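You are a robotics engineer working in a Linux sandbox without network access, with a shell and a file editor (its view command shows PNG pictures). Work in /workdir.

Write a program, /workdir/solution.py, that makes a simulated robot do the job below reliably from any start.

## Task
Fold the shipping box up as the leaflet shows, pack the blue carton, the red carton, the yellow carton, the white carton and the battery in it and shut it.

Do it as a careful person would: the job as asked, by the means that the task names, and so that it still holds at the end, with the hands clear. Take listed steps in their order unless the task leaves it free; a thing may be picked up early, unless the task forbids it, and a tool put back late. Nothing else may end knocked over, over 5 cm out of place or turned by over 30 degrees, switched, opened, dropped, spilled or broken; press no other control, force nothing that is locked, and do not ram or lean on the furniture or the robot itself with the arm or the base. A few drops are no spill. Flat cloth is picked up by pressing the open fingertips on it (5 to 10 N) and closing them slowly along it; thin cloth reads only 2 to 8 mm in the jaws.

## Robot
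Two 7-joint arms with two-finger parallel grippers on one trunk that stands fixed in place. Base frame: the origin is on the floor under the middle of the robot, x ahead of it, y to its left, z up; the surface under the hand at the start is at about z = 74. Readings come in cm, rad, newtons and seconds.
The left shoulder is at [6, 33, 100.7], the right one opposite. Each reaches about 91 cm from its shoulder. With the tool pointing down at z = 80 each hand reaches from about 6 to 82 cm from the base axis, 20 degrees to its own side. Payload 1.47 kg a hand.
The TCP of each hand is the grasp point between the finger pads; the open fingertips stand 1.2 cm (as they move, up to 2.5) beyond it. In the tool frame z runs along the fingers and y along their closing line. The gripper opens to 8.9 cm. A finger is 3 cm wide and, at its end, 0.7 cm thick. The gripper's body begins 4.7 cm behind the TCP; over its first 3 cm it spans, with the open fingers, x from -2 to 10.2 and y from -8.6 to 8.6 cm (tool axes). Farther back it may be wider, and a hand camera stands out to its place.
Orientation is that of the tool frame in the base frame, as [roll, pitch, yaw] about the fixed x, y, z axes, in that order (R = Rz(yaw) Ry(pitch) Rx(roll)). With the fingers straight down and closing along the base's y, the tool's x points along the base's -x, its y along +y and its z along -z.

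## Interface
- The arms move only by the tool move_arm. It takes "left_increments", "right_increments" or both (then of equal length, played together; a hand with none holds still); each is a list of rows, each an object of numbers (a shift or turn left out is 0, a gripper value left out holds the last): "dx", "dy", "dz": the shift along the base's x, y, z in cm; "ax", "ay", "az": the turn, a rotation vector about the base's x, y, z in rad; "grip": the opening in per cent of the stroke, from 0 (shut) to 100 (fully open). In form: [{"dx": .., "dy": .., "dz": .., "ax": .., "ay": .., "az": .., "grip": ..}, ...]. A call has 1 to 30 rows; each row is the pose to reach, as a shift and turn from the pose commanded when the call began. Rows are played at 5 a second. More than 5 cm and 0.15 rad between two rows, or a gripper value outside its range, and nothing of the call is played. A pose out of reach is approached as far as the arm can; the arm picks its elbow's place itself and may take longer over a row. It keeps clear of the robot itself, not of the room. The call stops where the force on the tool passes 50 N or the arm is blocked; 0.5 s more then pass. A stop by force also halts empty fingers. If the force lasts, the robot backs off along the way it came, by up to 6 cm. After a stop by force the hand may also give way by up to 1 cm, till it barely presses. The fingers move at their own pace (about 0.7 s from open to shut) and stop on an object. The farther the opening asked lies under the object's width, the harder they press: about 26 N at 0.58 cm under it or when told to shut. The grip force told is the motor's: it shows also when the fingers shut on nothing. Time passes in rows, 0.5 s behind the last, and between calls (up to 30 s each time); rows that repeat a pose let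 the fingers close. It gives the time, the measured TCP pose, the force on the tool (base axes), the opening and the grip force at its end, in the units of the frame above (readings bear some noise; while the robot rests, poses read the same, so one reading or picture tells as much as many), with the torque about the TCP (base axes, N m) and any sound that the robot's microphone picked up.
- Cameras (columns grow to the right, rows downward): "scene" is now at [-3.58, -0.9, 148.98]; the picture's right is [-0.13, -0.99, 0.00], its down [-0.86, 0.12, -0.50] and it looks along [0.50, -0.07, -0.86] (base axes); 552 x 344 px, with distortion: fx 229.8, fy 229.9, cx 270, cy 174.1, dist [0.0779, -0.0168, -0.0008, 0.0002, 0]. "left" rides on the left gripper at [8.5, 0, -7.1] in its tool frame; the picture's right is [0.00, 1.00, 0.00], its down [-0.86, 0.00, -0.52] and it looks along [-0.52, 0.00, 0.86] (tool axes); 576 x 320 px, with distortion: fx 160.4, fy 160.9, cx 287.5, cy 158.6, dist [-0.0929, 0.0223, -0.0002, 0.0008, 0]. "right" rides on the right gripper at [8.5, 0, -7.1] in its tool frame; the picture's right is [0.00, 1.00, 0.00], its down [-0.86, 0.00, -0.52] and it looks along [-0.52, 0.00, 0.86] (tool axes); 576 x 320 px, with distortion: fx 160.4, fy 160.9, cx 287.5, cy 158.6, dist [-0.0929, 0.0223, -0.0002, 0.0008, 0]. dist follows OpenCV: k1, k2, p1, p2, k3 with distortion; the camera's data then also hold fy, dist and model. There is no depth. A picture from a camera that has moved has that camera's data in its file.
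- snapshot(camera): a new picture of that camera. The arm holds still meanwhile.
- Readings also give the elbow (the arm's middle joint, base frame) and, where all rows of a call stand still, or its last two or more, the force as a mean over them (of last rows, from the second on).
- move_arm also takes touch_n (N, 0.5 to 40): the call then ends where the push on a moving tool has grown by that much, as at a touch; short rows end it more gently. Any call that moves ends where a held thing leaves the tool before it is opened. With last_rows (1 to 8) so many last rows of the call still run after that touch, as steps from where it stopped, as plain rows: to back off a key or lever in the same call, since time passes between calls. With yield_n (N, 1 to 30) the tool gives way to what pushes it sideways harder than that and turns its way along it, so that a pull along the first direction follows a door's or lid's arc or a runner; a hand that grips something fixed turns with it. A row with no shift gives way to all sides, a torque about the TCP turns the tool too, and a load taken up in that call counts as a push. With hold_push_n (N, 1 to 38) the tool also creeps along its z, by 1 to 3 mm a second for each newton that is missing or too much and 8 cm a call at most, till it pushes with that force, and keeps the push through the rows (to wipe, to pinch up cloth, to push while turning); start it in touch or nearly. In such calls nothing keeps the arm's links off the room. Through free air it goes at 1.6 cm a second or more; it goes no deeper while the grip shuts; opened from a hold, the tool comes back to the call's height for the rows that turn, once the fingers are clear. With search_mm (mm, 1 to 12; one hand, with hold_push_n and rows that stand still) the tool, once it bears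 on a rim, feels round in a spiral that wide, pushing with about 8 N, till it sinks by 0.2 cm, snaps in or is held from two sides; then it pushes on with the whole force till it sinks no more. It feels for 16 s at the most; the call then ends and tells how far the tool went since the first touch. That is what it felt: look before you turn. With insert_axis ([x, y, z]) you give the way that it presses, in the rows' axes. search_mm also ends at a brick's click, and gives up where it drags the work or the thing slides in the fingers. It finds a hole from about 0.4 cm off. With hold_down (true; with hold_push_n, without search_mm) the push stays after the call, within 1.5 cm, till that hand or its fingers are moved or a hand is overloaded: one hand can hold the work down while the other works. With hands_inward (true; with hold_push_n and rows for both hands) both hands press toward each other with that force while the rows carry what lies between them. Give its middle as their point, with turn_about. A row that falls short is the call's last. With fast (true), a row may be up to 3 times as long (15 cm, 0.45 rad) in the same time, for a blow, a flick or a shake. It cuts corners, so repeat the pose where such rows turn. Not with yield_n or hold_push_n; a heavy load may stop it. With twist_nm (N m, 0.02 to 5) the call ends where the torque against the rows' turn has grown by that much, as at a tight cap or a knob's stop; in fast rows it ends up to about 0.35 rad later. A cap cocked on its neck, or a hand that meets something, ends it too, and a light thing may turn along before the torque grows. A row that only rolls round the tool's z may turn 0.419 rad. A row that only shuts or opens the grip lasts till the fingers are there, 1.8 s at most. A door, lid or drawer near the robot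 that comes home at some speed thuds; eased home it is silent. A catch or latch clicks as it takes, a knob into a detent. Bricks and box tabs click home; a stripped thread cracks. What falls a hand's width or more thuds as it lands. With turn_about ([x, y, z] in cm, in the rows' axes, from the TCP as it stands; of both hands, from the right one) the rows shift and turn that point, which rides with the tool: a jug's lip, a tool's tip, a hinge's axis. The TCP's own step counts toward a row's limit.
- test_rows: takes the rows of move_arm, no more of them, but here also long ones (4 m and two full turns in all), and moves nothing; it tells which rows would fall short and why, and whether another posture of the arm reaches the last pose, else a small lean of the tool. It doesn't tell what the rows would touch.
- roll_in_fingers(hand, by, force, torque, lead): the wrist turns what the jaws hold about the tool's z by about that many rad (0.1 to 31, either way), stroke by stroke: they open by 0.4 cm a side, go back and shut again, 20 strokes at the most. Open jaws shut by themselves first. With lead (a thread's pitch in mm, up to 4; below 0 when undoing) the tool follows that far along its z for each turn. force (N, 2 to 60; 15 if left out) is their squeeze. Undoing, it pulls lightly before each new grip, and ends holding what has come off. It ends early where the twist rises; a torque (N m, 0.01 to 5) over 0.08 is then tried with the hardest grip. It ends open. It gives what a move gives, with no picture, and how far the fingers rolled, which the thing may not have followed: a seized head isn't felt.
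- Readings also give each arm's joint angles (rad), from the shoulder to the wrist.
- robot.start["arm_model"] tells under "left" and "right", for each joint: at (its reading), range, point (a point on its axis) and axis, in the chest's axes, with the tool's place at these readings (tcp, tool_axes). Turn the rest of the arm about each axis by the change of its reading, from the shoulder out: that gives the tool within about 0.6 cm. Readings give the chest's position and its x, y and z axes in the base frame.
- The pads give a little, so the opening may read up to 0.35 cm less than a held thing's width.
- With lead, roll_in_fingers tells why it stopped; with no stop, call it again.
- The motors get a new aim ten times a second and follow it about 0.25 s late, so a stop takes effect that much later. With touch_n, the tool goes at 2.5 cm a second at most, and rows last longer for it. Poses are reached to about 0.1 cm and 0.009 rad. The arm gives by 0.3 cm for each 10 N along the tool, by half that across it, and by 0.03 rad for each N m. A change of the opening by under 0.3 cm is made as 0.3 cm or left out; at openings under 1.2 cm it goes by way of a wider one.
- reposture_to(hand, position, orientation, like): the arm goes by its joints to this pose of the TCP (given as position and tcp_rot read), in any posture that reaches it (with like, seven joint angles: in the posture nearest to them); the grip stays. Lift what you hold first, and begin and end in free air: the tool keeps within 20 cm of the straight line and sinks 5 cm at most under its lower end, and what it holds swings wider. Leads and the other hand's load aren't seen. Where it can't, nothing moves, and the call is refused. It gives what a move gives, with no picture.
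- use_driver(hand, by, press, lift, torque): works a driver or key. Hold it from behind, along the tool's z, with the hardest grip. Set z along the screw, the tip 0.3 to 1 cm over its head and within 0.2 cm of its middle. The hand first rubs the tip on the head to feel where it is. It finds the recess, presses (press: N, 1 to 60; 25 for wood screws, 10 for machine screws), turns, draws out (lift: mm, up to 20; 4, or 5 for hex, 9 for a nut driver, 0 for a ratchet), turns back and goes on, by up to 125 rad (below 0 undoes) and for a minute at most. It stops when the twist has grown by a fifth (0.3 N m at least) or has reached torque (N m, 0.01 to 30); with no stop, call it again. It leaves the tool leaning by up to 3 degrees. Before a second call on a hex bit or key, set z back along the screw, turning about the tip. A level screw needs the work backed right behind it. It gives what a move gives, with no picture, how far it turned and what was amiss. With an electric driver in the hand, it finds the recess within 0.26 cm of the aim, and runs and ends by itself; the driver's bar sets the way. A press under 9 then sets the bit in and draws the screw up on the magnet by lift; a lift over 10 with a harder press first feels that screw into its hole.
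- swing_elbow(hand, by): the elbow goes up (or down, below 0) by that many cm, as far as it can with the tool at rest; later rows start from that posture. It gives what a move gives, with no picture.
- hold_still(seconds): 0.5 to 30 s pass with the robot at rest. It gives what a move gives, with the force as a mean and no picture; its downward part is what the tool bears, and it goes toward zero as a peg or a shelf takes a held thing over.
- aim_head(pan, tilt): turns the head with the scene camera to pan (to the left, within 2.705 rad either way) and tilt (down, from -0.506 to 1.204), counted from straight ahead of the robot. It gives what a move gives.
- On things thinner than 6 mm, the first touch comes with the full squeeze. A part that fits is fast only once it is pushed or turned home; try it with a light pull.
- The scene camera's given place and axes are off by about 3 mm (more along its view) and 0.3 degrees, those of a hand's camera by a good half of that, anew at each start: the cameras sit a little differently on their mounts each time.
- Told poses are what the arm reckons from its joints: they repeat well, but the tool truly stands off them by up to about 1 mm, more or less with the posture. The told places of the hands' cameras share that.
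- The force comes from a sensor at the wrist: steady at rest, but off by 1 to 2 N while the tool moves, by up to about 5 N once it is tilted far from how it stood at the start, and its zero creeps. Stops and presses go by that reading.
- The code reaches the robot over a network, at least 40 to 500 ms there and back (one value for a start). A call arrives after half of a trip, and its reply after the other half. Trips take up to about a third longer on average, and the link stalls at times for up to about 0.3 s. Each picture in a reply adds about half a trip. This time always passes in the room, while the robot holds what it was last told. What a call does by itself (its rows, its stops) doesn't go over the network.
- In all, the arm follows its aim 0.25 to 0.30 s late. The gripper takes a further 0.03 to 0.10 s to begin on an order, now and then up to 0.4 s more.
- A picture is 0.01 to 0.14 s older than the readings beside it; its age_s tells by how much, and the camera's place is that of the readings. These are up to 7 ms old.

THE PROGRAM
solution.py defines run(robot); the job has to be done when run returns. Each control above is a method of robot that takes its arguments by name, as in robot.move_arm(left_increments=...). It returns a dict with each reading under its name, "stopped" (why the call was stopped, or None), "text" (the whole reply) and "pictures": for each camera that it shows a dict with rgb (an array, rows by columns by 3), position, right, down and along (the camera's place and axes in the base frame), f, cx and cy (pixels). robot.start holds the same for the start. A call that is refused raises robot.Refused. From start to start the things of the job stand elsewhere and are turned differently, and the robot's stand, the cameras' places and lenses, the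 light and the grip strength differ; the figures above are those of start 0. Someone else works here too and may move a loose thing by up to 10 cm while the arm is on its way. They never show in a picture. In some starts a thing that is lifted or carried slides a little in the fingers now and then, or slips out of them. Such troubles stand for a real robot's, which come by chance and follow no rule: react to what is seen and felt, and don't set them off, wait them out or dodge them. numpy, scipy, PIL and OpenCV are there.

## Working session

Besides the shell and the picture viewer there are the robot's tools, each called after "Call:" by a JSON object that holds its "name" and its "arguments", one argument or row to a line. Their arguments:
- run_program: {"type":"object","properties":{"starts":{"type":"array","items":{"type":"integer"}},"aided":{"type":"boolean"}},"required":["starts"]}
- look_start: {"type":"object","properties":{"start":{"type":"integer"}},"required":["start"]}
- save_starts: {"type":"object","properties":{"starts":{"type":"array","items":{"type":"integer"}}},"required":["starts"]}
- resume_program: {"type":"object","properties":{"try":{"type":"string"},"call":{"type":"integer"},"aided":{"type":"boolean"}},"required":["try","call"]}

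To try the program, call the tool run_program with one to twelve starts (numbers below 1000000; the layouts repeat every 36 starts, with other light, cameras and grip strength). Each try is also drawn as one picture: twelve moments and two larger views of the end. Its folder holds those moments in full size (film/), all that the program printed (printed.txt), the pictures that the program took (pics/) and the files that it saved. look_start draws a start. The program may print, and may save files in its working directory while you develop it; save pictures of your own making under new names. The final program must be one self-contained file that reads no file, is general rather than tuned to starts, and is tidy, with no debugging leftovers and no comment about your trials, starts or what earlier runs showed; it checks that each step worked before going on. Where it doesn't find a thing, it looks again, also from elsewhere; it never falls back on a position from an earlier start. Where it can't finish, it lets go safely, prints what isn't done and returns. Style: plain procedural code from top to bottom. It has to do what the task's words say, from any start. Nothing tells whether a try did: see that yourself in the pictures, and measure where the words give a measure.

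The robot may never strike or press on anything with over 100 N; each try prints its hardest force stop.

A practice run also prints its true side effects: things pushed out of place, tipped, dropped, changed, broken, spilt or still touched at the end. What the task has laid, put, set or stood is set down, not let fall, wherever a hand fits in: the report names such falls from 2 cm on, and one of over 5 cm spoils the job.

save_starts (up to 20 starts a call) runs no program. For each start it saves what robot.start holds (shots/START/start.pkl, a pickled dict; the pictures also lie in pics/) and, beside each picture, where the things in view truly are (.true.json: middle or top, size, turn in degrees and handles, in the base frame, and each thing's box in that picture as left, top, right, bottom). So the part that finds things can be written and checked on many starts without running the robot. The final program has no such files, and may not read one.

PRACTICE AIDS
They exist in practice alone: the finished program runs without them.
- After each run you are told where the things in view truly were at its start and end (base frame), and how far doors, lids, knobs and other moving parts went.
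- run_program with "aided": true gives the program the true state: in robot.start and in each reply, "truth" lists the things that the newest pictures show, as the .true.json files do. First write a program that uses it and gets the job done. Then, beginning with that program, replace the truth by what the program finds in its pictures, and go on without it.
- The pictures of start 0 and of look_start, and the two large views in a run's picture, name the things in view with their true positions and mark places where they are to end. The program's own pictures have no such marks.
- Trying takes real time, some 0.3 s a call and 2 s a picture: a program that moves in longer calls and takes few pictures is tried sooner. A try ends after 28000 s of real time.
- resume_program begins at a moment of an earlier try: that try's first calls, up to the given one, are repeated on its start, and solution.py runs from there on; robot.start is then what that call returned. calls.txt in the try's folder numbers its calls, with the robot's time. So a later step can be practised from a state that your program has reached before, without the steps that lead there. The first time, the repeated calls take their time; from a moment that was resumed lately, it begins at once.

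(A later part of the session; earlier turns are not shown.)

```bash
cd /workdir; sed -n 1,360p src/c_steps.py
```

```text
# ---------------------------------------------------------------- holding and moving the box

def brace(s, push=np.zeros(3)):
    """Brings the hand that bears on the box's floor to 28 N down and to the given level push on the card."""
    play({s: shifted(S.aim[s], (force(s) + push - 28 * Z) / 16)}, step=0.4)


def hold_floor(s):
    """Pins the box to the table with the shut fingers, leaning away from the other hand."""
    rotation = lean(90 * s, 25)
    play({s: [tip((1.5, 1.8 * s, z), rotation) for z in (10, 7)]})
    play({s: tip((1.5, 1.8 * s, -0.3), rotation)}, touch=8)
    if tip_place(s)[2] > 0.9:
        raise Snag("something lies under the holding hand")
    brace(s)


def hold_side(s):
    """Grips a side wall and holds it upright."""
    upright, inward = lean(), lean(-90 * s, 1.5)
    play({s: [tip((2.5, 9.7 * s, z), upright, 4) for z in (10, 6, 2, 1)]
          + [tip((2.5, 9.15 * s, z), inward, gap) for z, gap in ((0.9, 0.8), (0.9, 0), (0.9, 0), (0.55, 0))]})
    if not 0.1 < reading(s, "finger_gap") < 0.7:
        raise Snag("the side wall is not between the fingers")


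def hold_front(s, depth=1.9):
    """Grips the finished front wall, leaning away from the other hand."""
    rotation = lean(90 * s, 25, -90 * s)
    grip = np.array([-6.8, 4.5 * s, depth])
    play({s: [tip(grip - back * rotation[:, 2], rotation, 2.6) for back in (9, 6.5 - depth)]})
    if play({s: tip(grip, rotation, 2.6)}, touch=6):
        raise Snag("the fingers missed the front wall")
    play({s: [tip(grip, rotation, gap) for gap in (1.4, 0, 0)]})
    if not 0.6 < reading(s, "finger_gap") < 1.4:
        raise Snag("the front wall is not between the fingers")


def take_hold(s, hold):
    """Sees to it that hand s holds the box in the given way and that the other hand has looked where the box is."""
    for _ in range(3):
        if S.holder == (s, hold):
            return
        let_go()
        before = S.box[:2]
        S.holder = s, hold
        hold(s)
        look_at_box()
        if np.hypot(*np.subtract(S.box[:2], before)) > 1.5:
            let_go()
    raise Snag("the box does not stay put")


def let_go():
    """Takes the holding hand off the box."""
    if S.holder:
        s, hold = S.holder
        S.holder = None
        position, rotation, _ = S.aim[s]
        gap = 0 if hold is hold_floor else 2.6
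        play({s: [(position, rotation, gap)] * 2 + [(position - 7 * rotation[:, 2], rotation, gap)]})
        park(s)


def box_path(*places):
    """The holding hand's poses that take the box through these places (x, y, yaw, tilt)."""
    position, rotation, gap = S.aim[S.holder[0]]
    origin, axes = frame(*S.box)
    frames = [frame(*place) for place in places]
    return [(o + a @ axes.T @ (position - origin), a @ axes.T @ rotation, gap) for o, a in frames]


def move_box(x, y, yaw, tilt=0.0):
    goal = np.array([x, y, yaw, tilt])
    count = int(np.abs((goal - S.box) / [1.2, 1.2, 4, 4]).max()) + 1
    play({S.holder[0]: box_path(*np.linspace(S.box, goal, count + 1)[1:])})
    S.box = tuple(goal)


def item_outline(name):
    """Points round the foot of an item, in the base frame."""
    x, y, yaw, size = S.items[name]
    return np.array([[x, y, TABLE] + level(yaw) * i * size[0] / 2 + level(yaw + 90) * j * size[1] / 2
                     for i in (-1, -0.5, 0, 0.5, 1) for j in (-1, 1)])


def loose_outlines():
    loose = [item_outline(name) for name in S.items if name not in S.packed]
    return np.vstack(loose) if loose else np.full((1, 3), 1e3)


def open_spots(shifts):
    """The places, among these shifts, that the box can be slid to and turned at without touching anything."""
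    here, things = np.array(S.box[:2]), loose_outlines()[:, :2]
    room = min(13.2, np.linalg.norm(things - here, axis=1).min())
    spots = [here]
    for shift in shifts:
        way = here + np.linspace(0, 1, 8)[:, None] * shift
        in_lane = abs((way[-1] - S.blank[:2]) @ level(S.blank[2] + 90)[:2]) < 10
        if in_lane and way[-1, 0] > S.table_front + 10 and np.linalg.norm(way[:, None] - things, axis=2).min() >= room:
            spots.append(way[-1])
    return spots


def spots_around():
    return open_spots([np.array([i, j]) for i in range(-12, 13) for j in range(-12, 13) if np.hypot(i, j) <= 12])


def awkwardness(spot):
    """How far a place of the box lies from where both hands work best."""
    return np.hypot(1.5 * (spot[0] - 43), spot[1])


def handy_spot():
    return min(spots_around(), key=awkwardness)


def draw_near():
    """Slides the box along its own length toward the robot, so that the flat lid stays on free table."""
    spots = open_spots([-level(S.box[2])[:2] * way for way in np.arange(2, 10.1, 0.5)])
    spot = min(spots, key=lambda p: abs(p[0] - 45))
    if abs(spot[0] - S.box[0]) > 0.5:
        move_box(*spot, S.box[2])
        look_at_box()


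# ---------------------------------------------------------------- folding

def lift_side(s):
    """Raises the edge of a side that lies flat: one pad pushes on the edge and takes it up by friction."""
    def at(radius, z, angle=0):
        point = (0, s * (9.15 + radius * cosd(angle)), z + radius * sind(angle))
        return tip(point, lean(90 * s, 6 + angle / 3), 6, s * V)

    brace(-s, 4 * s * V)
    # The finger comes down over the card and goes out over the edge, so that it cannot land on a thing beside it.
    play({s: [at(3.3, z) for z in (9, 3, 1.5)] + [at(3.8, 0.9)]})
    unloaded = force(s)[2]
    play({s: [at(6.5, 0.9)] + [at(5.5, z) for z in (0.7, 0.2, -0.15, -0.35)]}, step=1)
    table = -0.35 + np.clip((force(s)[2] - unloaded) / 28, 0, 0.6)
    play({s: [at(4.85, table - 0.3)] + [at(4.1, table - press) for press in (0.35, 0.25, 0.15, 0.1, 0.1)]}, step=1)
    radius = 4.1 - np.clip((12 - s * force(s)[1]) / 12, -0.5, 0.6)
    play({s: [at(radius, table - 0.1)] * 2 + [at(radius, table - 0.1, angle) for angle in np.r_[1:15:2, 16:53:4]]})
    lifted = s * force(s)[1] > 1.5
    play({s: shifted(S.aim[s], 2.5 * s * V + 0.5 * Z)}, step=1)
    if not lifted:
        raise Snag("the edge slid off the finger")


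def fold_side(s):
    """Stands a side wall up.  It is bent far over and held there, since the crease springs back."""
    take_hold(-s, hold_floor)
    if S.fold[f"{HAND[s]} side"] < 14:
        lift_side(s)
    rotation = lean(90 * s, 33)

    def at(angle):
        height = max(0.6, 0.15 + 3.8 * sind(angle) - 0.5 * cosd(angle))
        return tip((0, s * (9.15 + 3.8 * cosd(angle) + 0.5 * sind(angle)), height), rotation)

    play({s: [tip((0, 16.8 * s, 4.5), rotation), tip((0, 15 * s, 1.7), rotation), tip((0, 14.3 * s, 0.7), rotation)]
          + [at(angle) for angle in np.linspace(15, 144, 14)]}, step=2.5)
    wait(6)
    play({s: [at(angle) for angle in (130, 115, 100, 90, 80, 70)] + [tip((0, 14 * s, 9), rotation)]}, step=2.5)


def fold_ear(s, end):
    """Swings an ear (end -1: front, +1: back) into the box and pinches it toward its side wall to set the crease."""
    take_hold(-s, hold_floor if end < 0 else hold_front)
    inner = -s * V
    wall = 9.2 + 2.5 * cosd(min(90, S.fold[f"{HAND[s]} side"]))

    def at(angle, z=2.6, aside=0):
        u = 8.32 + 4.2 * cosd(angle) + 0.15 * sind(angle)
        v = wall - 4.2 * sind(angle) + 0.15 * cosd(angle) + (0.9 if angle < 90 else 0) + aside
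        return tip((end * u, s * v, z), lean(180, max(0, 12 * end * cosd(min(angle, 90)))), 6.5, inner)

    def pinch(gap, z=2.6):
        return tip((end * 1.6, s * (9.3 - gap), z), lean(), gap, inner)

    play({s: [at(0, 9, 1.6), at(0, 6, 1.6)]})
    if play({s: at(0, aside=1.6)}, touch=6):
        raise Snag("a finger came down on something")
    play({s: [at(angle) for angle in np.linspace(0, 115, 12)] + [pinch(4.5), pinch(3), pinch(1.7)]}, step=2.5)
    wait(3)
    play({s: [pinch(4), pinch(4, 9)]}, step=2.5)


def top_hinge(wall, top=0):
    """The crease between the wall's top and the inner wall, with the front wall and its top at these angles."""
    return np.array([-7.15, 0, 0.15]) + 4.82 * slope(180 - wall) + 0.69 * slope(180 - wall - top)


def at_front(s, point, tilt, gap=0.0, finger=None):
    """Jaws across the front wall, the wrist tilted toward the robot by that much and a little off the other hand."""
    rotation = turn(V, -tilt) @ lean(90 * s, 12, 90 * s)
    return tip(point + 1.2 * s * V + 0.3 * slope(90 + tilt), rotation, gap, finger)


def lift_front(s):
    """Raises the front wall by its free edge.  If it lies flat, the box is tipped back so that a pad gets under that."""
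    take_hold(-s, hold_side)
    place, start = S.box[:3], S.fold["front wall"] + (S.fold["wall top"] + S.fold["inner wall"]) / 2

    def at(angle, radius=10.1):
        tilt, edge = min(18, 90 - angle) - S.box[3], np.array([-7.15, 0, 0.15]) + radius * slope(180 - angle)
        return at_front(s, edge - 2.2 * slope(90 + tilt), tilt, 8.5, -U)

    if start < 25:
        move_box(*place, -10)
        play({s: [shifted(at(start - 8, 13), 8 * Z), at(start - 8, 13)]})
        play({s: [at(angle) for angle in np.linspace(start - 8, 25, 9)]}, step=1)
        tilts, lifting = np.linspace(-10, 0, 6)[1:], []
        lowering = box_path(*[(*place, tilt) for tilt in tilts])
        for tilt, angle in zip(tilts, np.linspace(30, 50, 5)):
            S.box = *place, tilt
            lifting.append(at(angle))
        play({s: lifting, -s: lowering})
    else:
        start = min(start, 60) - 10
        play({s: [shifted(at(start, 13), 8 * Z), at(start, 13)] + [at(angle) for angle in np.linspace(start, 50, 6)]})
    play({s: [at(angle) for angle in (56, 62, 68, 74)] + [at(80, 9.8), at(86, 9.6)]})
    crease_inner_wall(s)


def crease_inner_wall(s):
    """Grips the raised inner wall and takes the front wall down again under it, which sets the crease between them."""
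    def at(wall, bend, gap=0, up=0):
        point = top_hinge(wall) + (1.7 + up) * slope(180 - wall - bend)
        return at_front(s, point, 90 - wall - bend, gap, -U if gap > 3 else None)

    play({s: [at(86, 0, gap) for gap in (8.5, 3.1, 0.8, 0, 0)]})
    if not 0.1 < reading(s, "finger_gap") < 0.7:
        raise Snag("the inner wall is not between the fingers")
    play({s: [at(*angles) for angles in np.linspace((86, 0), (30, 62), 9)]})
    wait(1)
    play({s: [at(*angles) for angles in np.linspace((30, 62), (42, 28), 5)] + [at(42, 28, 3), at(42, 28, 3, 6)]})


def fold_front(s):
    """Pushes the front wall upright, rolls its inner half over the ears and presses the tabs into the floor."""
    take_hold(-s, hold_side)
    start = min(S.fold["front wall"], 88), min(S.fold["wall top"] + S.fold["inner wall"], 80)

    def on_inner_wall(wall, bend, tilt, off=0.0):
        """Where the tip of the inner finger's pad is when that finger bears on the inner wall."""
        angle = wall + bend - 90
        return (top_hinge(wall, np.interp(bend, [45, 95, 180], [10, 50, 60])) + 3.2 * slope(90 - angle)
                + (0.15 + off + max(0, 0.7 * cosd(angle + tilt))) * slope(180 - angle))

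    def push(wall, bend, off=0.0):
        tilt = np.interp(bend, [50, 80], [18, 4])
        return at_front(s, on_inner_wall(wall, bend, tilt, off), tilt)

    def roll(bend):
        """The inner finger takes the inner wall round, and the outer one comes down behind the front wall."""
        point = on_inner_wall(np.interp(bend, [80, 100, 140, 175], [89, 87, 87, 90]), bend, 4)
        return at_front(s, point, 4, point[0] - np.interp(bend, [105, 120, 150, 175], [-9, -7.9, -7.6, -7.3]), U)

    def pinch(tilt):
        return with_gap(at_front(s, np.array([-7.3, 0, 1.9]), tilt, 0.96, -U), 0)

    # An open finger folds when it is pushed from behind, so the fingers stay shut until they press straight down.
    way = np.r_[np.linspace(start, (89, max(45, start[1])), 9), np.linspace((89, max(45, start[1])), (89, 80), 6)[1:]]
    play({s: [shifted(push(*start, 2), 6 * Z), push(*start, 2)] + [push(*angles) for angles in way]})
    play({s: [roll(80)] * 2})
    for first in (85, 130):
        play({s: [roll(bend) for bend in range(first, first + 45, 5)]})
        if np.linalg.norm(force(s)) > 25:
            raise Snag("the inner wall jams")
    play({s: [pinch(tilt) for tilt in (4, 4, 4, 2, 0, 0)]})
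    if not 0.7 < reading(s, "finger_gap") < 1.25:
        raise Snag("the inner wall is not down against the front wall")
    seat_tabs(s)


def seat_tabs(s):
    """While hand s pinches the doubled front wall, the other presses on its top until both tabs click home."""
    other, pinch = -s, S.aim[s]
    rotation = lean(90 * other, 35)
    opened = with_gap(S.aim[other], 3.1)
    S.holder = None
    play({other: [opened, shifted(opened, 8 * Z), tip((-3, 8.5 * other, 10), rotation)]
          + [tip((-6.6, 6.5 * other, z), rotation) for z in (8, 6.5, 5.8, 5.3, 4.9, 4.6)]})
    S.clicks = 0
    for z in (4.2, 3.9, 3.65, 3.4):
        play({other: tip((-6.6, 6.5 * other, z), rotation)}, step=0.2)
        if S.clicks >= 2 or np.linalg.norm(force(other)) > 40:
            break
    play({s: shifted(pinch, -0.8 * Z)}, step=0.2)
    play({s: [with_gap(shifted(pinch, -0.5 * Z), 1.3)] * 2 + [with_gap(pinch, 3.1), with_gap(shifted(pinch, 8 * Z), 3.1)]})
    play({other: [tip((-6.6, 6.5 * other, z), rotation) for z in (4.8, 5.6, 9)]})
    park(other)


def lid_hinge(wall):
    """The crease between the back wall, at this angle, and the lid."""
    return np.array([7.15, 0, 0.15]) + 4.8 * slope(wall)


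def raise_back(s):
    """Tips the box so that a finger gets under the lid, sets it down again and pushes the back wall upright."""
    take_hold(-s, hold_front)
    move_box(*S.box[:3], 20)
    move_box(*handy_spot(), -20 * -s, 20)
    flat = (*S.box[:3], 0.0)
    lowering = box_path(*[(*flat[:3], tilt) for tilt in (15, 10, 5, 0)])
    S.box = flat

    def at(angle):
        tilt = np.interp(angle, [36, 60], [50, 72])
        height = 0.15 + 11.3 * sind(angle) - (2.3 * cosd(tilt) + 1.1) / sind(tilt)
        return tip((8.75 + 11.3 * cosd(angle), 10.5 * s, height), lean(90 * s, tilt))

    play({s: [tip((17.5, 20 * s, 11), lean(90 * s, 50)), tip((17.5, 16 * s, 4.5), lean(90 * s, 50)), at(34)]}, step=3)
    play({s: [at(angle) for angle in (34, 36, 40, 45)], -s: lowering})
    play({s: [at(angle) for angle in np.linspace(50, 97, 9)]})
    wait(4)
    play({s: [at(angle) for angle in np.linspace(90, 50, 5)] + [tip((16, 19 * s, 10), lean(90 * s, 65))]})


def in_plane(out, along, skew, flip):
    """Tool rotation that lies in a panel's plane and comes in from its edge `out`, skewed toward `along`."""
    z = -(cosd(skew) * out + sind(skew) * along)
    x = flip * (sind(skew) * out - cosd(skew) * along)
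    return np.array([x, np.cross(z, x), z]).T


def crease(s, at, first, last, rest):
    """Grips a panel of the lid by its faces, bends it from the first angle to the last and eases it back to rest."""
    play({s: [at(first, 7, 10), at(first, 7), at(first, 0.8), at(first), at(first)]})
    if not 0.1 < reading(s, "finger_gap") < 0.7:
        play({s: [at(first, 7), at(first, 7, 10)]})
        raise Snag("the card is not between the fingers")
    play({s: [at(angle) for angle in np.linspace(first, last, int((last - first) / 7.5) + 2)[1:]]})
    wait(2)
    play({s: [at(angle) for angle in np.linspace(last, rest, 5)[1:]] + [at(rest, 3), at(rest, 3, 8)]})


def fold_flap(s):
    take_hold(-s, hold_front)
    face_lid(s)
    lid = S.fold["back wall"] + S.fold["lid"]
    hinge = lid_hinge(S.fold["back wall"]) + 13.3 * slope(lid) + 5.2 * s * V

    def at(angle, gap=0, back=0):
        rotation = in_plane(s * V, slope(lid + angle), 30, 1)
        return tip(hinge + 2.1 * slope(lid + angle) - back * rotation[:, 2], rotation, gap)

    crease(s, at, max(15, S.fold["lid flap"]), 112, 62)


def fold_wing(s):
    take_hold(-s, hold_front)
    face_lid(s)
    lid = S.fold["back wall"] + S.fold["lid"]
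    hinge = lid_hinge(S.fold["back wall"]) + 8.6 * slope(lid) + 8.76 * s * V

    def at(angle, gap=0, back=0):
```

```bash
cd /workdir; sed -n 360,700p src/c_steps.py
```

```text
    def at(angle, gap=0, back=0):
        out = s * V * cosd(angle) + slope(lid + 90) * sind(angle)
        rotation = in_plane(out, slope(lid), 20, -1)
        return tip(hinge + 1.3 * out - back * rotation[:, 2], rotation, gap)

    crease(s, at, max(20, S.fold[f"{HAND[s]} lid wing"]), 104, 58)


def face_lid(s):
    """Turns the box so that the lid comes within easy reach of hand s."""
    if abs(S.box[2] - 20 * s) > 8:
        move_box(*handy_spot(), 20 * s)
        look_at_box()


# ---------------------------------------------------------------- packing

def hand_points(pose):
    """Points on the outside of the fingers, the gripper, its camera and the wrist, in the base frame."""
    position, rotation, gap = pose
    finger = ((0, 0), (0, 0.7), (2, 0), (2, 1.2), (3.5, 1.3), (5, 2.8), (6, 3.7), (7.5, 4.2), (9, 4.2))
    points = [(x, side * (gap / 2 + out), -back) for back, out in finger for x in (-1.45, 0, 1.45) for side in (-1, 1)]
    points += [(x, y, -7.2) for x in (-3, 0, 3) for y in (-4, -2, 0, 2, 4)]
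    points += [(x, y, z) for x, z in ((5, -8), (7.3, -7.5), (9.3, -8.5), (11.2, -10), (10, -13)) for y in (-3, 0, 3)]
    points += [(5 * cosd(a), 5 * sind(a), -back) for a in range(0, 360, 45) for back in (13, 18, 24, 30)]
    return position + fingertip(rotation, gap) + np.array(points) @ rotation.T


def grip_pose(point, camera, tilt, gap, back=0.0):
    """Fingers round a thing that stands at a point (base frame), leaning away from the camera's bearing."""
    rotation = lean(camera + 180, tilt, camera)
    fingers = point + Z * (0.5 + 1.1 * sind(tilt)) - back * rotation[:, 2]
    return fingers - fingertip(rotation, gap), rotation, gap


def unwound(s, point, camera):
    """The camera's bearing counted so that it stays within the wrist's range, and how far it turns the wrist."""
    outward = bearing(point - shoulder(s))
    return outward + wrap(camera - outward), abs(wrap(camera - outward))


def choose_grip(s, name, heights):
    """The easiest grip on an item that the arm reaches without touching anything else."""
    x, y, yaw, size = S.items[name]
    point, options = np.array([x, y, TABLE + ground(x, y)]), []
    for skew in (0, -15, 15, -30, 30) + ((-75, 75, 90) if size[0] < 6.5 else ()):
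        lengthwise = abs(skew) > 45
        width = size[0] if lengthwise else size[1]
        off = abs(wrap(skew, 90))
        span = width * cosd(off) + size[1] * sind(off) if lengthwise else width / cosd(off) + 2.9 * sind(off) / cosd(off)
        for slack in (2.0, 1.0):
            gap = min(span + slack, STROKE - 0.1)
            for flip in (0, 180):
                camera, winding = unwound(s, point, yaw + skew + flip)
                for tilt in (0, 14, 28, 42) if winding < 135 else ():
                    pose = grip_pose(point, camera, tilt, gap)
                    direct = not lengthwise and tilt < 30
                    cost = (off / 15 + tilt / 14 + winding / 120 + (2 - slack) + 5 * (not direct)
                            + 5 * max(0, overreach(s, pose)) + 4 * collisions(heights, hand_points(pose)))
                    options.append((cost, SimpleNamespace(point=point, camera=camera, tilt=tilt, gap=gap, width=width,
                                                          direct=direct)))
    return min(options, key=lambda option: option[0])[1]


def swing(start, end, tilt, gap, back=0.0):
    """Way points from one (point, camera bearing) to another, turning the wrist the way the bearings say."""
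    count = int(abs(end[1] - start[1]) / 45) + 1
    return [grip_pose(start[0] + (end[0] - start[0]) * k, start[1] + (end[1] - start[1]) * k, tilt, gap, back)
            for k in np.arange(1, count + 1) / count]


def camera_bearing(s):
    return unwound(s, S.aim[s][0], bearing(S.aim[s][1][:, 0]))[0]


def pick(s, name, grip):
    """Closes the fingers on an item, after a last look from just above it."""
    point = np.array([*S.items[name][:2], grip.point[2]])
    start = S.aim[s][0] * [1, 1, 0] + Z * (TABLE + 16), camera_bearing(s)
    above = point + 15 * Z - level(grip.camera) * 6 * sind(grip.tilt)
    play({s: swing(start, (above, grip.camera), grip.tilt, grip.gap)
          + [grip_pose(point, grip.camera, grip.tilt, grip.gap, 6)]})
    x, y, yaw, _ = S.items[name]
    look_at_item(s, name)
    if np.hypot(S.items[name][0] - x, S.items[name][1] - y) > 1.2 or abs(wrap(S.items[name][2] - yaw, 180)) > 12:
        raise Snag(f"the {name} has moved")
    grip.point = np.array([*S.items[name][:2], point[2]])
    grip.camera += wrap(S.items[name][2] - yaw, 180)
    play({s: [grip_pose(grip.point, grip.camera, grip.tilt, grip.gap, back) for back in (5, 3)]})
    if play({s: grip_pose(grip.point, grip.camera, grip.tilt, grip.gap)}, touch=5):
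        raise Snag(f"a finger came down on something at the {name}")
    near = grip_pose(grip.point, grip.camera, grip.tilt, grip.width + 0.3)
    play({s: [near, with_gap(near, 0), with_gap(near, 0)]}, step=0.1)
    if abs(reading(s, "finger_gap") - grip.width) > 0.5:
        play({s: [with_gap(near, grip.gap)] * 2})
        raise Snag(f"the {name} is not between the fingers")


def carry(s, grip, goal, camera):
    """Takes the gripped item round the lid and over the walls to a point, and sets it down there."""
    start, end = to_box(grip.point), to_box(goal)
    side = np.sign(start[1]) if abs(start[1]) > 6 else s
    corners = []
    if start[0] > 4 and abs(start[1]) < 21 and np.abs(start[:2]).max() > 10:
        corners.append((start[0], 21 * side, 0))
    if start[0] > 4 and np.abs(start[:2]).max() > 10 and abs(end[1]) < 10:
        corners.append((2, 21 * side, 0))
    way = [grip.point] + [to_base(corner) for corner in corners]
    if not corners:
        way.append((grip.point + goal) / 2)
    clear = 7.2 * Z
    poses = [grip_pose(grip.point + Z, grip.camera, grip.tilt, grip.width)]
    poses += [grip_pose(point + clear, grip.camera, grip.tilt, grip.width) for point in way]
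    poses += swing((way[-1] + clear, grip.camera), (goal + clear, camera), grip.tilt, grip.width)
    play({s: [with_gap(pose, 0) for pose in poses]}, carrying=True)
    play({s: with_gap(grip_pose(goal + 3 * Z, camera, grip.tilt, grip.width), 0)}, step=1.5, carrying=True)
    play({s: with_gap(grip_pose(goal - 0.05 * Z, camera, grip.tilt, grip.width), 0)}, step=0.4, touch=3, carrying=True)
    if tip_place(s)[2] > end[2] + 2.2:
        raise Snag("the item does not go down")
    opened = with_gap(S.aim[s], reading(s, "finger_gap") + 0.7)
    play({s: [opened] * 2 + [(opened[0] - back * opened[1][:, 2], *opened[1:]) for back in (2, 8)]})


def free_spot(s, name, grip, heights):
    """A bare place on the table, well within reach, where an item can be set down to be gripped anew."""
    spots = [grip.point + (i, j, 0) for i in range(-20, 21, 2) for j in range(-20, 21, 2)]

    def cost(point):
        upright = grip_pose(point, 0, 0, 0)
        beside = abs(to_box(point)[1]) < 17 or to_box(point)[1] * s < 0
        return (np.linalg.norm(point - grip.point) / 10 + max(0, overreach(s, upright) + 2) + 10 * beside
                + 10 * (point[0] < S.table_front + 6) + max(0, 9 - elbow_room(heights, point)))

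    return min(spots, key=cost) * [1, 1, 0] + TABLE * Z


def in_place(name):
    """Whether an item lies in the box where it leaves room for the others and for the lid's wings and flap."""
    _, place, direction = ITEMS[name]
    x, y, yaw, _ = S.items[name]
    off = np.abs(to_box((x, y, TABLE))[:2] - place) / ((1.2, 0.7) if direction == 0 else (0.7, 1.2))
    return off.max() < 1 and abs(wrap(yaw - S.box[2] - direction, 180)) < 12


def pack(name):
    """One go at bringing an item to its place in the box."""
    s = visit_item(name)
    if in_place(name):
        return
    heights = height_map(name)
    grip = choose_grip(s, name, heights)
    pick(s, name, grip)
    if grip.direct:
        _, place, direction = ITEMS[name]
        goal = to_base((*place, 0.3))
        camera = unwound(s, goal, S.box[2] - s * direction)[0]
    else:
        goal = free_spot(s, name, grip, heights)
        camera = unwound(s, goal, S.box[2] - 90 * s if grip.tilt < 30 else grip.camera)[0]
    carry(s, grip, goal, camera)
    S.items[name] = (goal[0], goal[1], camera + (90 if grip.width > 4 else 0), S.items[name][3])
    look_at_item(s, name)


def place_for_packing():
    """Puts the box where both hands reach into it and its open lid hangs over none of the items."""
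    things = loose_outlines()

    def cost(place):
        origin, axes = frame(*place)
        u, v, _ = ((things - origin) @ axes).T
        gaps = np.hypot(np.maximum(np.abs(u - 15) - 7, 0), np.maximum(np.abs(v) - 11, 0))
        far = max(overreach(s, grip_pose(origin + 5 * axes[:, 0], 0, 0, 0)) for s in HAND)
        return awkwardness(place) / 10 + abs(place[2]) / 15 + max(0, 8 - gaps.min()) + 3 * max(0, far)

    move_box(*min(((*spot, yaw) for spot in spots_around() for yaw in range(-40, 41, 5)), key=cost))


# ---------------------------------------------------------------- shutting

def cradle(s, wall, lid, out, ahead, gap, back=0.0, shift=(0, 0, 0)):
    """Half-open fingers straddling the crease between lid and wing: one behind the lid, one outside the wing."""
    wrist = np.array([0, sind(35) * s, cosd(35)])
    y = np.array([-0.6, 0.66 * s, -0.46])
    y -= wrist * (y @ wrist)
    y /= np.linalg.norm(y)
    x = np.cross(y, wrist) * np.sign(np.cross(y, wrist)[0])
    rotation = np.array([x, np.cross(x, wrist), -wrist]).T
    wing = lid_hinge(wall) + 9.5 * slope(wall + lid) + ahead * slope(wall + lid + 90) + (8.76 + out) * s * V + shift
    return tip(wing + 1.45 * x - gap / 2 * y + back * wrist, rotation, gap)


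def shut_wings():
    """Both hands raise the lid, squeeze its wings in and lower them between the side walls."""
    def both(path, step=4.0):
        play({s: path(s) for s in HAND}, step)

    def sag(lid):
        return np.interp(lid, [15, 55], [0, -0.4]), 0, np.interp(lid, [0, 8, 25, 50], [0, -0.25, -0.25, 0])

    start = S.fold["back wall"] + S.fold["lid"] - 9
    both(lambda s: [cradle(s, start, 0, 1.7, 0, 3, back) for back in (9, 0)])
    both(lambda s: [cradle(s, wall, 0, 1.7, 1.65 * (wall - start) / (90 - start), 3)
                    for wall in np.linspace(start, 90, 7)[1:]], 2)
    both(lambda s: [cradle(s, 90, 2, *squeeze) for squeeze in
                    ((1.0, 1.75, 3.2), (0.5, 2.1, 3.8), (-0.1, 2.4, 4.2), (-0.4, 2.4, 4.2))])
    for angles in ((8, 14, 20), (26, 32, 38), (44, 50, 56, 62)):
        both(lambda s: [cradle(s, 90, lid, -0.4, 2.4, 4.2, shift=sag(lid)) for lid in angles])
        if max(np.linalg.norm(force(s)) for s in HAND) > 12:
            both(lambda s: [cradle(s, 90, lid, 1.0, 2.4, 4.2) for lid in (angles[0], angles[0] / 2, 0)])
            raise Snag("a wing stands on a wall")
    both(lambda s: [cradle(s, 90, 62, 1.0, 2.4, 4.2, back, sag(62)) for back in (0, 10)])


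def tuck_flap(s):
    """Bends the flap in behind the front wall and presses the lid home, while the other hand backs the box."""
    other, camera, v = -s, -90 * s, 2.5 * s
    backing, start = lean(90 * other, 25), S.fold["back wall"] + S.fold["lid"] - 90

    def on_flap(lid, flap, radius, up=0):
        point = lid_hinge(90) + 13.3 * slope(90 + lid) + radius * slope(90 + lid + flap) + 0.15 * slope(lid + flap)
        return tip(point + v * V + up * Z, lean(180, 30, camera), 3.4, -U)

    play({other: [tip(point, backing) for point in ((11, 12 * other, 14), (11, 4 * other, 7), (10.5, 2 * other, 3),
                                                    (8.5, 2 * other, 3))],
          s: [on_flap(start, 45, 3, 8)] + [on_flap(start, 45, 3, 5)] * 3})
    play({s: [on_flap(start, *bend) for bend in ((45, 3), (65, 3), (80, 2.8), (95, 2.6), (105, 2.5), (112, 2.5))]
          + [on_flap(lid, 112, 2.4) for lid in np.linspace(start, 75, 6)[1:]]})
    u = tip_place(s, U)[0]

    def on_lid(z, tilt=0, gap=5.6):
        return tip((u, v, z), lean(180, tilt, camera), gap, U)

    play({s: [on_lid(7.1, 24, 3.8), on_lid(6.7, 15, 4.4), on_lid(6.2, 8, 5.2), on_lid(5.6)]})
    for z in (5.2, 4.9, 4.75):
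        play({s: on_lid(z)}, step=0.2)
        if force(s)[2] > 6:
            break
    wait(2)
    play({s: on_lid(10), other: tip((11, 2 * other, 3), backing)})
    play({other: tip((11, 6 * other, 11), backing)})


# ---------------------------------------------------------------- the job

def attempt(what, action, done, tries=3):
    """Does a step until a look shows that it has worked."""
    for _ in range(tries):
        if done():
            return
        stage(what)
        try:
            action()
        except (Snag, S.robot.Refused) as snag:
            print(f"{what}: {snag}")
            back_off()
        park(*[s for s in HAND if not S.holder or s != S.holder[0]])
        look_at_box()
    if not done():
        raise Stuck(what)


def back_off():
    """Opens the fingers and draws both hands back along their own axes."""
    S.holder = None
    for s in HAND:
        position, rotation, _ = S.aim[s]
        gap = min(STROKE, reading(s, "finger_gap") + 1.5)
        play({s: [(position, rotation, gap), (position - 8 * rotation[:, 2], rotation, gap)]}, step=2)


def folded(panel, angle):
    return lambda: S.fold[panel] > angle


def strain_at_front(s):
    """How hard it is for hand s to work the front wall, camera outward, while the other hand holds its side."""
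    winding = unwound(s, to_base((0, 0, 0)), S.box[2] + 90 * s)[1]
    return winding + 20 * max(0, overreach(-s, tip((2.5, -9.15 * s, 1), lean())) + 2)


def fold_box():
    first = min(HAND, key=strain_at_front)
    for s in (first, -first):
        attempt(f"folding up the {HAND[s]} side", lambda: fold_side(s), folded(f"{HAND[s]} side", 68))
    for s in (-first, first):
        attempt(f"folding in the {HAND[s]} front ear", lambda: fold_ear(s, -1), folded(f"{HAND[s]} front ear", 80))
    attempt("raising the front wall", lambda: lift_front(first), folded("inner wall", 12))
    attempt("locking the front wall", lambda: fold_front(first), folded("front wall", 80), 4)
    attempt("folding in the left back ear", lambda: (take_hold(RIGHT, hold_front), draw_near(), fold_ear(LEFT, 1)),
            folded("left back ear", 80))
    attempt("folding in the right back ear", lambda: fold_ear(RIGHT, 1), folded("right back ear", 80))
    attempt("raising the back wall", lambda: raise_back(RIGHT), folded("back wall", 30))
    attempt("folding the lid's flap", lambda: fold_flap(RIGHT), folded("lid flap", 48))
    for s in (RIGHT, LEFT):
        attempt(f"folding the {HAND[s]} wing", lambda: fold_wing(s), folded(f"{HAND[s]} lid wing", 45))


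def pack_box():
    stage("place")
    take_hold(RIGHT, hold_front)
    place_for_packing()
    let_go()
    look_at_box()
    for name in ITEMS:
        attempt(f"packing the {name}", lambda: pack(name), lambda: name in S.items and in_place(name), 6)
        S.packed.append(name)


def hold_packed(s):
    hold_front(s, 3.2)


def shut_box():
    stage("square")
    spot = handy_spot()
    if abs(S.box[2]) > 8 or awkwardness(S.box) > awkwardness(spot) + 3:
        take_hold(RIGHT, hold_packed)
        move_box(*spot, 0)
        let_go()
        look_at_box()
    attempt("lowering the wings into the box", shut_wings, folded("lid", 40))
    attempt("tucking in the flap", lambda: tuck_flap(LEFT), folded("lid", 84))


def run(robot):
    S.robot, S.reply = robot, robot.start
    S.aim = {s: (*measured(s), min(STROKE, reading(s, "finger_gap"))) for s in HAND}
    S.holder, S.clicks, S.packed, S.items = None, 0, [], {}
    try:
        survey()
        fold_box()
        pack_box()
        shut_box()
    except Stuck as stuck:
        print(f"Not finished: gave up at {stuck}.")
```

```bash
cd /workdir; cat src/x_aided.py src/y_resume.py src/z_try.py
```

```text
# ---------------------------------------------------------------- development only: truth and logging
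import pickle
np.set_printoptions(precision=1, suppress=True, linewidth=200)
D = SimpleNamespace(n=0, tag="", things={}, lo=None, hi=None, fmax=0, stop_at=STOP_AT, bodies=[])


class Logged:
    def __init__(self, robot):
        self.r, self.start, self.Refused, self.calls = robot, robot.start, robot.Refused, 0

    def __getattr__(self, name):
        def call(**kw):
            self.calls += 1
            try:
                r = getattr(self.r, name)(**kw)
            except self.Refused as e:
                print("   REFUSED", name, e)
                raise
            if name != "snapshot":
                for l in r["text"].split("\n"):
                    if not l.startswith(("t:", "stops so", "left_", "right_", "chest", "head", "truth")) and "joints allow" not in l and "as was asked" not in l:
                        print("   NOTE c%d %s: %s" % (self.calls, sys._getframe(2).f_code.co_name, l.split("; the commanded")[0][:200]))
                q = np.array([r[h + "_joint angles"] for h in ("left", "right")])
                D.lo, D.hi = (q, q) if D.lo is None else (np.minimum(D.lo, q), np.maximum(D.hi, q))
                if hasattr(S, "box"):
                    S.reply = r
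                    TRACE.write("c%d t%.0f %s/%s " % (self.calls, r["t"], sys._getframe(2).f_code.co_name, sys._getframe(2).f_lineno) + " | ".join(
                        "%s g%.2f F%s q%s" % (tip_place(s), reading(s, "finger_gap"), force(s), np.array(reading(s, "joint angles"))) for s in HAND) + "\n")
                    TRACE.flush()
            return r
        return call


import sys
TRACE = open("trace.txt", "w")
LOG, _print = open("log.txt", "w"), print


def print(*a):
    _print(*a, file=LOG, flush=True)
    _print("#", *a, file=TRACE, flush=True)
    if str(a[0]).startswith(("Not", "Done")):
        _print(*a)


def things_of(reply):
    T = reply.get("truth", [])
    return T.get("things", T) if isinstance(T, dict) else T


def take_truth(T):
    for t in T:
        if "now" in t and t["name"].startswith("shipping box"):
            D.fold[t["name"][13:]] = t["now"]
        elif t["name"] == "shipping box":
            D.box = (t["centre"][0], t["centre"][1], wrap(t["yaw"] + 90), 0.0)
    for t in T:
        if t["name"] in ("carton", "battery"):
            dims = sorted(t["size"])[::-1]
            name = {8.8: "long", 5.8: "yellow carton", 5.2: "white carton", 4.8: "battery"}[dims[0]]
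            c = np.array(t["centre"][:2])
            if name == "long":
                known = [n for n in ("red carton", "blue carton") if n in D.items and np.linalg.norm(c - D.items[n][:2]) < 0.5]
                v = (c - D.box[:2]) @ level(D.box[2] + 90)[:2]
                name = known[0] if known else "red carton" if v > 0 else "blue carton"
            D.items[name] = (*c, t["yaw"], tuple(t["size"]))
        elif t["name"] in ("polish bottle", "pick tin", "oil bottle", "lube bottle", "fret eraser") and not hasattr(D, "origin"):
            ref = {"polish bottle": (0, 0), "pick tin": (-7, 3.5), "oil bottle": (0, 6.5), "lube bottle": (0, 12.5), "fret eraser": (-7, 11.5)}[t["name"]]
            D.origin = np.array(t["centre"][:2]) - ref


def dump(kind, replies, **more):
    pictures, T = {}, []
    for r in replies:
        pictures.update(r["pictures"])
        T += things_of(r)
    take_truth(T)
    D.n += 1
    pickle.dump(dict(kind=kind, tag=D.tag, pictures=pictures, truth=T, box=D.box, fold=dict(D.fold), items=dict(D.items), holder=S.holder and (S.holder[0], S.holder[1].__name__),
                     believed=getattr(S, "box", None), hands={s: (*measured(s), reading(s, "finger_gap"), reading(s, "joint angles")) for s in HAND}, **more), open("look%03d.pkl" % D.n, "wb"))


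def stage(what):
    if D.lo is not None and (np.abs([D.lo, D.hi]).max() > 2.7 or D.lo[:, 5].min() < 0.1):
        print("      q", " ".join("%s%d:%.1f..%.1f" % ("lr"[i], j + 1, D.lo[i, j], D.hi[i, j]) for i in (0, 1) for j in range(7)
                                  if (D.hi[i, j] > 2.7 or D.lo[i, j] < -2.7 or j == 5 and D.lo[i, j] < 0.1)))
    D.tag, D.lo = what, None
    print("== %s  (call %d, t=%.0f)" % (what, S.robot.calls, S.reply["t"]))
    if D.stop_at and D.stop_at in what:
        raise Stuck("test over")


def show():
    print("   box %.1f %.1f %.0f" % S.box[:3], " ".join("%s=%.0f" % ("".join(w[0] for w in k.split()) if "flap" not in k else "flap", a) for k, a in S.fold.items() if abs(a) > 3))


def survey():
    S.robot = Logged(S.robot)
    D.fold, D.items = {k: 0.0 for k in PANELS}, {}
    dump("start", [S.robot.start])
    S.box, S.fold = D.box, dict(D.fold)
    stage("survey")
    play({s: with_gap(S.aim[s], 0) for s in HAND})
    for s in HAND:
        set_posture(s, park_pose(s))
    look_at_box()
    S.blank, S.items = np.array(S.box), dict(D.items)
    S.table_front = D.origin[0] - 13.3
    print(S.items.keys())


def look_at_box():
    dump("box", [S.robot.snapshot(camera=c) for c in ("scene", "left", "right")])
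    S.box, S.fold = D.box, dict(D.fold)
    show()


def look_at_item(s, name):
    dump("item", [S.robot.snapshot(camera=HAND[s])], name=name)
    S.items.update(D.items)
    print("   %s at" % name, to_box((*S.items[name][:2], 74))[:2], "%.0f" % wrap(S.items[name][2] - S.box[2], 180))


def clutter_heights(cells):
    x, y, grow = cells[..., 0] - D.origin[0], cells[..., 1] - D.origin[1], 0.3
    H = np.zeros(x.shape)
    for cx, cy, r, h in ((0,0,1.6,6.8),(0,0,1.0,8.8),(0,6.5,1.3,7.6),(0,12.5,1.3,6),(-7,3.5,2.1,2.8),(-7,11.5,2.3,3),(17,4.5,7,5.7),(17,4.5,9.5,2.5)):
        H = np.maximum(H, h * (np.hypot(x - cx, y - cy) < r + grow))
    H = np.maximum(H, np.where((y < -16 + grow) & (y > -64 - grow) & (x > 41 - grow) & (x < 52), np.minimum(30, 1 + (x - 41 + grow) * 3.7), 0))
    return np.maximum(H, np.where((y > 0 - grow) & (y < 50) & (x > 30 - grow) & (x < 42), np.minimum(30, 1 + (x - 30 + grow) * 3.7), 0))


_run = run


def run(robot):
    import traceback
    try:
        _run(robot)
    except Exception:
        print(traceback.format_exc())
        print("Not finished: CRASH")


def peek(tag="", s=None):
    take_truth(sum((things_of(S.robot.snapshot(camera=c)) for c in ["scene"] + ([HAND[s]] if s else [])), []))
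    f = D.fold
    _print("%s fw%.0f wt%.0f iw%.0f s%.0f/%.0f e%.0f/%.0f d%s" % (tag, *[f[k] for k in ("front wall", "wall top", "inner wall", "left side", "right side", "left front ear", "right front ear")],
           np.r_[to_box((*D.box[:2], 74))[:2], D.box[2] - S.box[2]]), *([tip_place(s), "g%.2f" % reading(s, "finger_gap"), force(s)] if s else []))


def begin(robot, holder=None, gaps={}):
    S.robot, S.reply = Logged(robot), robot.start
    S.holder, S.clicks, S.packed, S.items = holder, 0, [], {}
    D.fold, D.items = {k: 0.0 for k in PANELS}, {}
    take_truth(sum((things_of(robot.snapshot(camera=c)) for c in ("scene", "left", "right")), []))
    if not hasattr(D, "origin"):
        D.origin = np.array([45.0, 30.0])
    S.box, S.fold, S.items = D.box, dict(D.fold), dict(D.items)
    S.blank, S.table_front = np.array(S.box), D.origin[0] - 13.3
    S.reply = robot.hold_still(seconds=0.5)
    S.aim = {s: (None, None, gaps.get(s, 0.0)) for s in HAND}
    for s in HAND:
        resync(s)


def run(robot):
    import traceback
    try:
        trial(robot)
    except Exception:
        _print(traceback.format_exc()[-600:])


def middles(*names):
    T = sum((things_of(S.robot.snapshot(camera=c)) for c in ("scene", "left", "right")), [])
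    take_truth(T)
    flat = frame(*S.box[:3])
    out = {}
    for t in T:
        if t["name"][13:] in names or t["name"] in names:
            out[t["name"][13:]] = (np.array(t["centre"]) - flat[0]) @ flat[1]
    _print(S.box[3], out, "bw%.0f fw%.0f" % (D.fold["back wall"], D.fold["front wall"]), force(S.holder[0]))


def trial(robot):
    s = RIGHT
    begin(robot, (LEFT, hold_side))
    lift_front(s)
    park(s)
    look_at_box()
    peek("rest", s)
    real = globals()["play"]
    def spy(paths, *a, **k):
        if s in paths and isinstance(paths[s], list) and len(paths[s]) == 9:
            for i in (0, 3, 6):
                real({s: paths[s][i:i + 3]}); peek("", s)
            return
        r = real(paths, *a, **k)
        if s in paths: peek("", s)
        return r
    globals()["play"] = spy
    fold_front(s)
    _print(S.clicks)
```

View /workdir/start0/pics/000_scene.png

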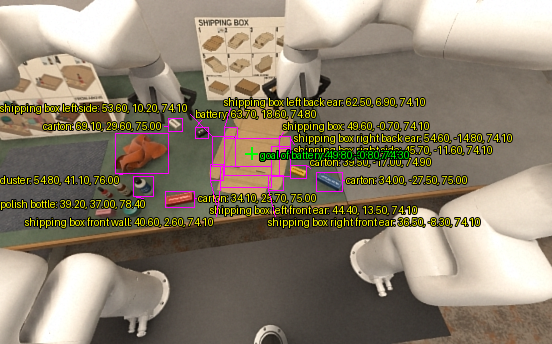

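```bash
cd /workdir; ls runs/054_start1 runs/051_start13; cat runs/054_start1/printed.txt | cut -c1-200 | head -50; echo; cat runs/051_start13/printed.txt | cut -c1-200 | head -50
```

```text
runs/051_start13:
calls.txt
film
film.png
log.txt
look001.pkl
pics
printed.txt
solution.py
trace.txt

runs/054_start1:
calls.txt
film
film.png
log.txt
look001.pkl
pics
printed.txt
solution.py
trace.txt
rest fw40 wt1 iw25 s91/0 e96/96 d[0. 0. 0.] [ -4.5 -20.6  17.1] g0.00 [0.1 1.  0.1]
 fw91 wt16 iw61 s91/79 e108/96 d[ 0.1 -0.   0. ] [-3.8 -1.2  6.8] g0.00 [-3.   0.1  3.2]
 fw85 wt14 iw69 s91/79 e97/96 d[ 0.1 -0.   0. ] [-6.2 -1.2  6.7] g5.32 [1.  0.7 3. ]
 fw84 wt14 iw82 s91/79 e97/96 d[ 0.1 -0.   0. ] [-6.2 -1.2  5.8] g5.37 [1.3 0.2 4.1]
 fw87 wt13 iw88 s91/81 e97/99 d[ 0.1 -0.   0. ] [-5.7 -1.3  5.4] g4.97 [ 3.3 -0.7  7.7]
 fw84 wt13 iw109 s91/86 e97/89 d[ 0.1 -0.   0. ] [-5.8 -1.3  4.2] g3.67 [ 1.1 -0.5  2.9]
 fw87 wt12 iw120 s91/87 e94/89 d[ 0.1 -0.   0. ] [-5.9 -1.2  3.5] g3.21 [ 1.4 -0.8  2.9]
 fw90 wt12 iw134 s91/88 e92/90 d[0. 0. 0.] [-6.1 -1.2  3. ] g2.35 [2.4 0.5 3.2]
 fw90 wt20 iw134 s91/89 e91/90 d[0. 0. 0.] [-6.2 -1.2  2.9] g1.97 [ 2.5 -0.7  6.8]
 fw91 wt43 iw127 s91/89 e90/90 d[0. 0. 0.] [-6.6 -1.2  2.6] g1.40 [ 0.6 -0.2  8.4]
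Traceback (most recent call last):
  File "solution.py", line 1252, in run
    trial(robot)
    ~~~~~^^^^^^^
  File "solution.py", line 1285, in trial
    fold_front(s)
    ~~~~~~~~~~^^^
  File "solution.py", line 657, in fold_front
    raise Snag("the inner wall is not down against the front wall")
<run_path>.Snag: the inner wall is not down against the front wall


rest fw32 wt2 iw50 s91/0 e95/95 d[-0.  -0.1  0. ] [-10.9   0.   11.9] g2.96 [ 0.3 -0.2  0.4]
100 fw85 wt8 iw88 s91/79 e95/95 d[0. 0. 0.] [-6.3 -1.5  4.9] g4.32 [ 0.2 -0.4  3.2]
120 fw90 wt8 iw91 s91/81 e95/102 d[0. 0. 0.] [-5.6 -1.4  4.6] g3.80 [ 4.6 -1.3 12.2]
140 fw86 wt9 iw121 s91/88 e94/89 d[-0.1 -0.1  0. ] [-6.2 -1.5  3.2] g3.00 [ 3.3 -0.7  4.3]
160 fw90 wt12 iw138 s91/89 e91/90 d[-0.1 -0.1 -1. ] [-6.5 -1.5  2.7] g1.96 [2.3 0.1 6.3]
pinch fw91 wt20 iw137 s91/90 e90/90 d[-0.1 -0.1 -1. ] [-6.5 -1.5  2.6] g1.76 [-4.9  1.6 18.1]
pinch fw91 wt41 iw129 s91/90 e90/90 d[-0.1 -0.1  0. ] [-6.7 -1.5  2.4] g1.32 [-4.9  0.1 13.4]
pinch fw91 wt57 iw122 s91/90 e90/90 d[-0.  -0.1  0. ] [-6.9 -1.5  2.2] g0.92 [-3.1 -0.5 10.7]
seated fw89 wt86 iw93 s91/90 e90/90 d[-0.  -0.1  0. ] [-6.8 -1.5  9.9] g3.12 [-0.2 -0.3  0.4]
2
```

```bash
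cd /workdir; tail -60 runs/051_start13/solution.py; ls view | head -50
```

```text
def run(robot):
    import traceback
    try:
        _run(robot)
    except Exception:
        print(traceback.format_exc())
        print("Not finished: CRASH")


def peek(tag="", s=None):
    take_truth(sum((things_of(S.robot.snapshot(camera=c)) for c in ["scene"] + ([HAND[s]] if s else [])), []))
    f = D.fold
    _print("%s fw%.0f wt%.0f iw%.0f s%.0f/%.0f e%.0f/%.0f d%s" % (tag, *[f[k] for k in ("front wall", "wall top", "inner wall", "left side", "right side", "left front ear", "right front ear")],
           np.r_[to_box((*D.box[:2], 74))[:2], D.box[2] - S.box[2]]), *([tip_place(s), "g%.2f" % reading(s, "finger_gap"), force(s)] if s else []))


def begin(robot, holder=None, gaps={}):
    S.robot, S.reply = Logged(robot), robot.start
    S.holder, S.clicks, S.packed, S.items = holder, 0, [], {}
    D.fold, D.items = {k: 0.0 for k in PANELS}, {}
    take_truth(sum((things_of(robot.snapshot(camera=c)) for c in ("scene", "left", "right")), []))
    if not hasattr(D, "origin"):
        D.origin = np.array([45.0, 30.0])
    S.box, S.fold, S.items = D.box, dict(D.fold), dict(D.items)
    S.blank, S.table_front = np.array(S.box), D.origin[0] - 13.3
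    S.reply = robot.hold_still(seconds=0.5)
    S.aim = {s: (None, None, gaps.get(s, 0.0)) for s in HAND}
    for s in HAND:
        resync(s)


def run(robot):
    import traceback
    try:
        trial(robot)
    except Exception:
        _print(traceback.format_exc()[-600:])


def middles(*names):
    T = sum((things_of(S.robot.snapshot(camera=c)) for c in ("scene", "left", "right")), [])
    take_truth(T)
    flat = frame(*S.box[:3])
    out = {}
    for t in T:
        if t["name"][13:] in names or t["name"] in names:
            out[t["name"][13:]] = (np.array(t["centre"]) - flat[0]) @ flat[1]
    _print(S.box[3], out, "bw%.0f fw%.0f" % (D.fold["back wall"], D.fold["front wall"]), force(S.holder[0]))


def trial(robot):
    s = RIGHT
    begin(robot, (LEFT, hold_side))
    lift_front(s)
    park(s)
    look_at_box()
    fold_front(s)
    _print(S.clicks)
a.png
b.png
blank.png
c.png
leaflet.png
m.png
```

```bash
cd /workdir; grep -n "def fold_front" -A52 runs/051_start13/solution.py | head -80; grep -n "def at_front" -A8 runs/051_start13/solution.py
```

```text
619:def fold_front(s):
620-    """Pushes the front wall upright, rolls its inner half over the ears and presses the tabs into the floor."""
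621-    take_hold(-s, hold_side)
622-    camera, v = 90 * s, 1.5 * s
623-    wall0, bend0 = S.fold["front wall"], S.fold["wall top"] + S.fold["inner wall"]
624-
625-    def over(wall, bend, off=0.0, up=0.0):
626-        """The inner finger takes the inner wall round, and the outer one comes down behind the front wall."""
627-        angle = wall + bend - 90
628-        point = (top_hinge(wall, 10) + 3.2 * slope(90 - angle) + v * V + up * Z
629-                 + (0.15 + off + max(0, 0.7 * cosd(angle + 17))) * slope(180 - angle))
630-        behind = np.interp(bend, [80, 115, 145, 160], [-9, -8, -7.9, -7.5])
631-        return tip(point, lean(180, 17, camera), (point[0] - behind) / cosd(17) if wall >= 86 else 5.2, U)
632-
633-    def pinch(tilt):
634-        return with_gap(tip((-7.3, v, 1.9), lean(180, tilt, camera), 0.96 + tilt / 30, -U), 0)
635-
636-    play({s: [over(wall0, bend0, 1.5, 6), over(wall0, bend0, 1.5)]
637-          + [over(wall, bend) for wall, bend in np.linspace((wall0, bend0), (86, 80), 10)]})
638-    for first in (85, 105, 125, 145):
639-        play({s: [over(np.interp(bend, [135, 160], [86, 89]), bend) for bend in range(first, first + 20, 5)]})
640-        peek(first + 15, s)
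641-        if np.linalg.norm(force(s)) > 25:
642-            raise Snag("the inner wall jams")
643-    # Righting the shut fingers takes the inner wall down along the ears, which turns the wall's top over.
644-    for tilts in ((17, 17, 17), (14, 11, 8), (5, 2, 0, 0)):
645-        play({s: [pinch(tilt) for tilt in tilts]})
646-        peek("pinch", s)
647-    if not 0.7 < reading(s, "finger_gap") < 1.25:
648-        raise Snag("the inner wall is not down against the front wall")
649-    seat_tabs(s)
650-    peek("seated", s)
651-
652-
653-def seat_tabs(s):
654-    """While hand s pinches the doubled front wall, the other presses on its top until both tabs click home."""
655-    other, pinch = -s, S.aim[s]
656-    rotation = lean(90 * other, 35)
657-    opened = with_gap(S.aim[other], 3.1)
658-    S.holder = None
659-    play({other: [opened, shifted(opened, 8 * Z), tip((-3, 8.5 * other, 10), rotation)]
660-          + [tip((-6.6, 6.5 * other, z), rotation) for z in (8, 6.5, 5.8, 5.3, 4.9, 4.6)]})
661-    S.clicks = 0
662-    for z in (4.2, 3.9, 3.65, 3.4):
663-        play({other: tip((-6.6, 6.5 * other, z), rotation)}, step=0.2)
664-        if S.clicks >= 2 or np.linalg.norm(force(other)) > 40:
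665-            break
666-    play({s: shifted(pinch, -0.8 * Z)}, step=0.2)
667-    play({s: [with_gap(shifted(pinch, -0.5 * Z), 1.3)] * 2 + [with_gap(pinch, 3.1), with_gap(shifted(pinch, 8 * Z), 3.1)]})
668-    play({other: [tip((-6.6, 6.5 * other, z), rotation) for z in (4.8, 5.6, 9)]})
669-    park(other)
670-
671-
```

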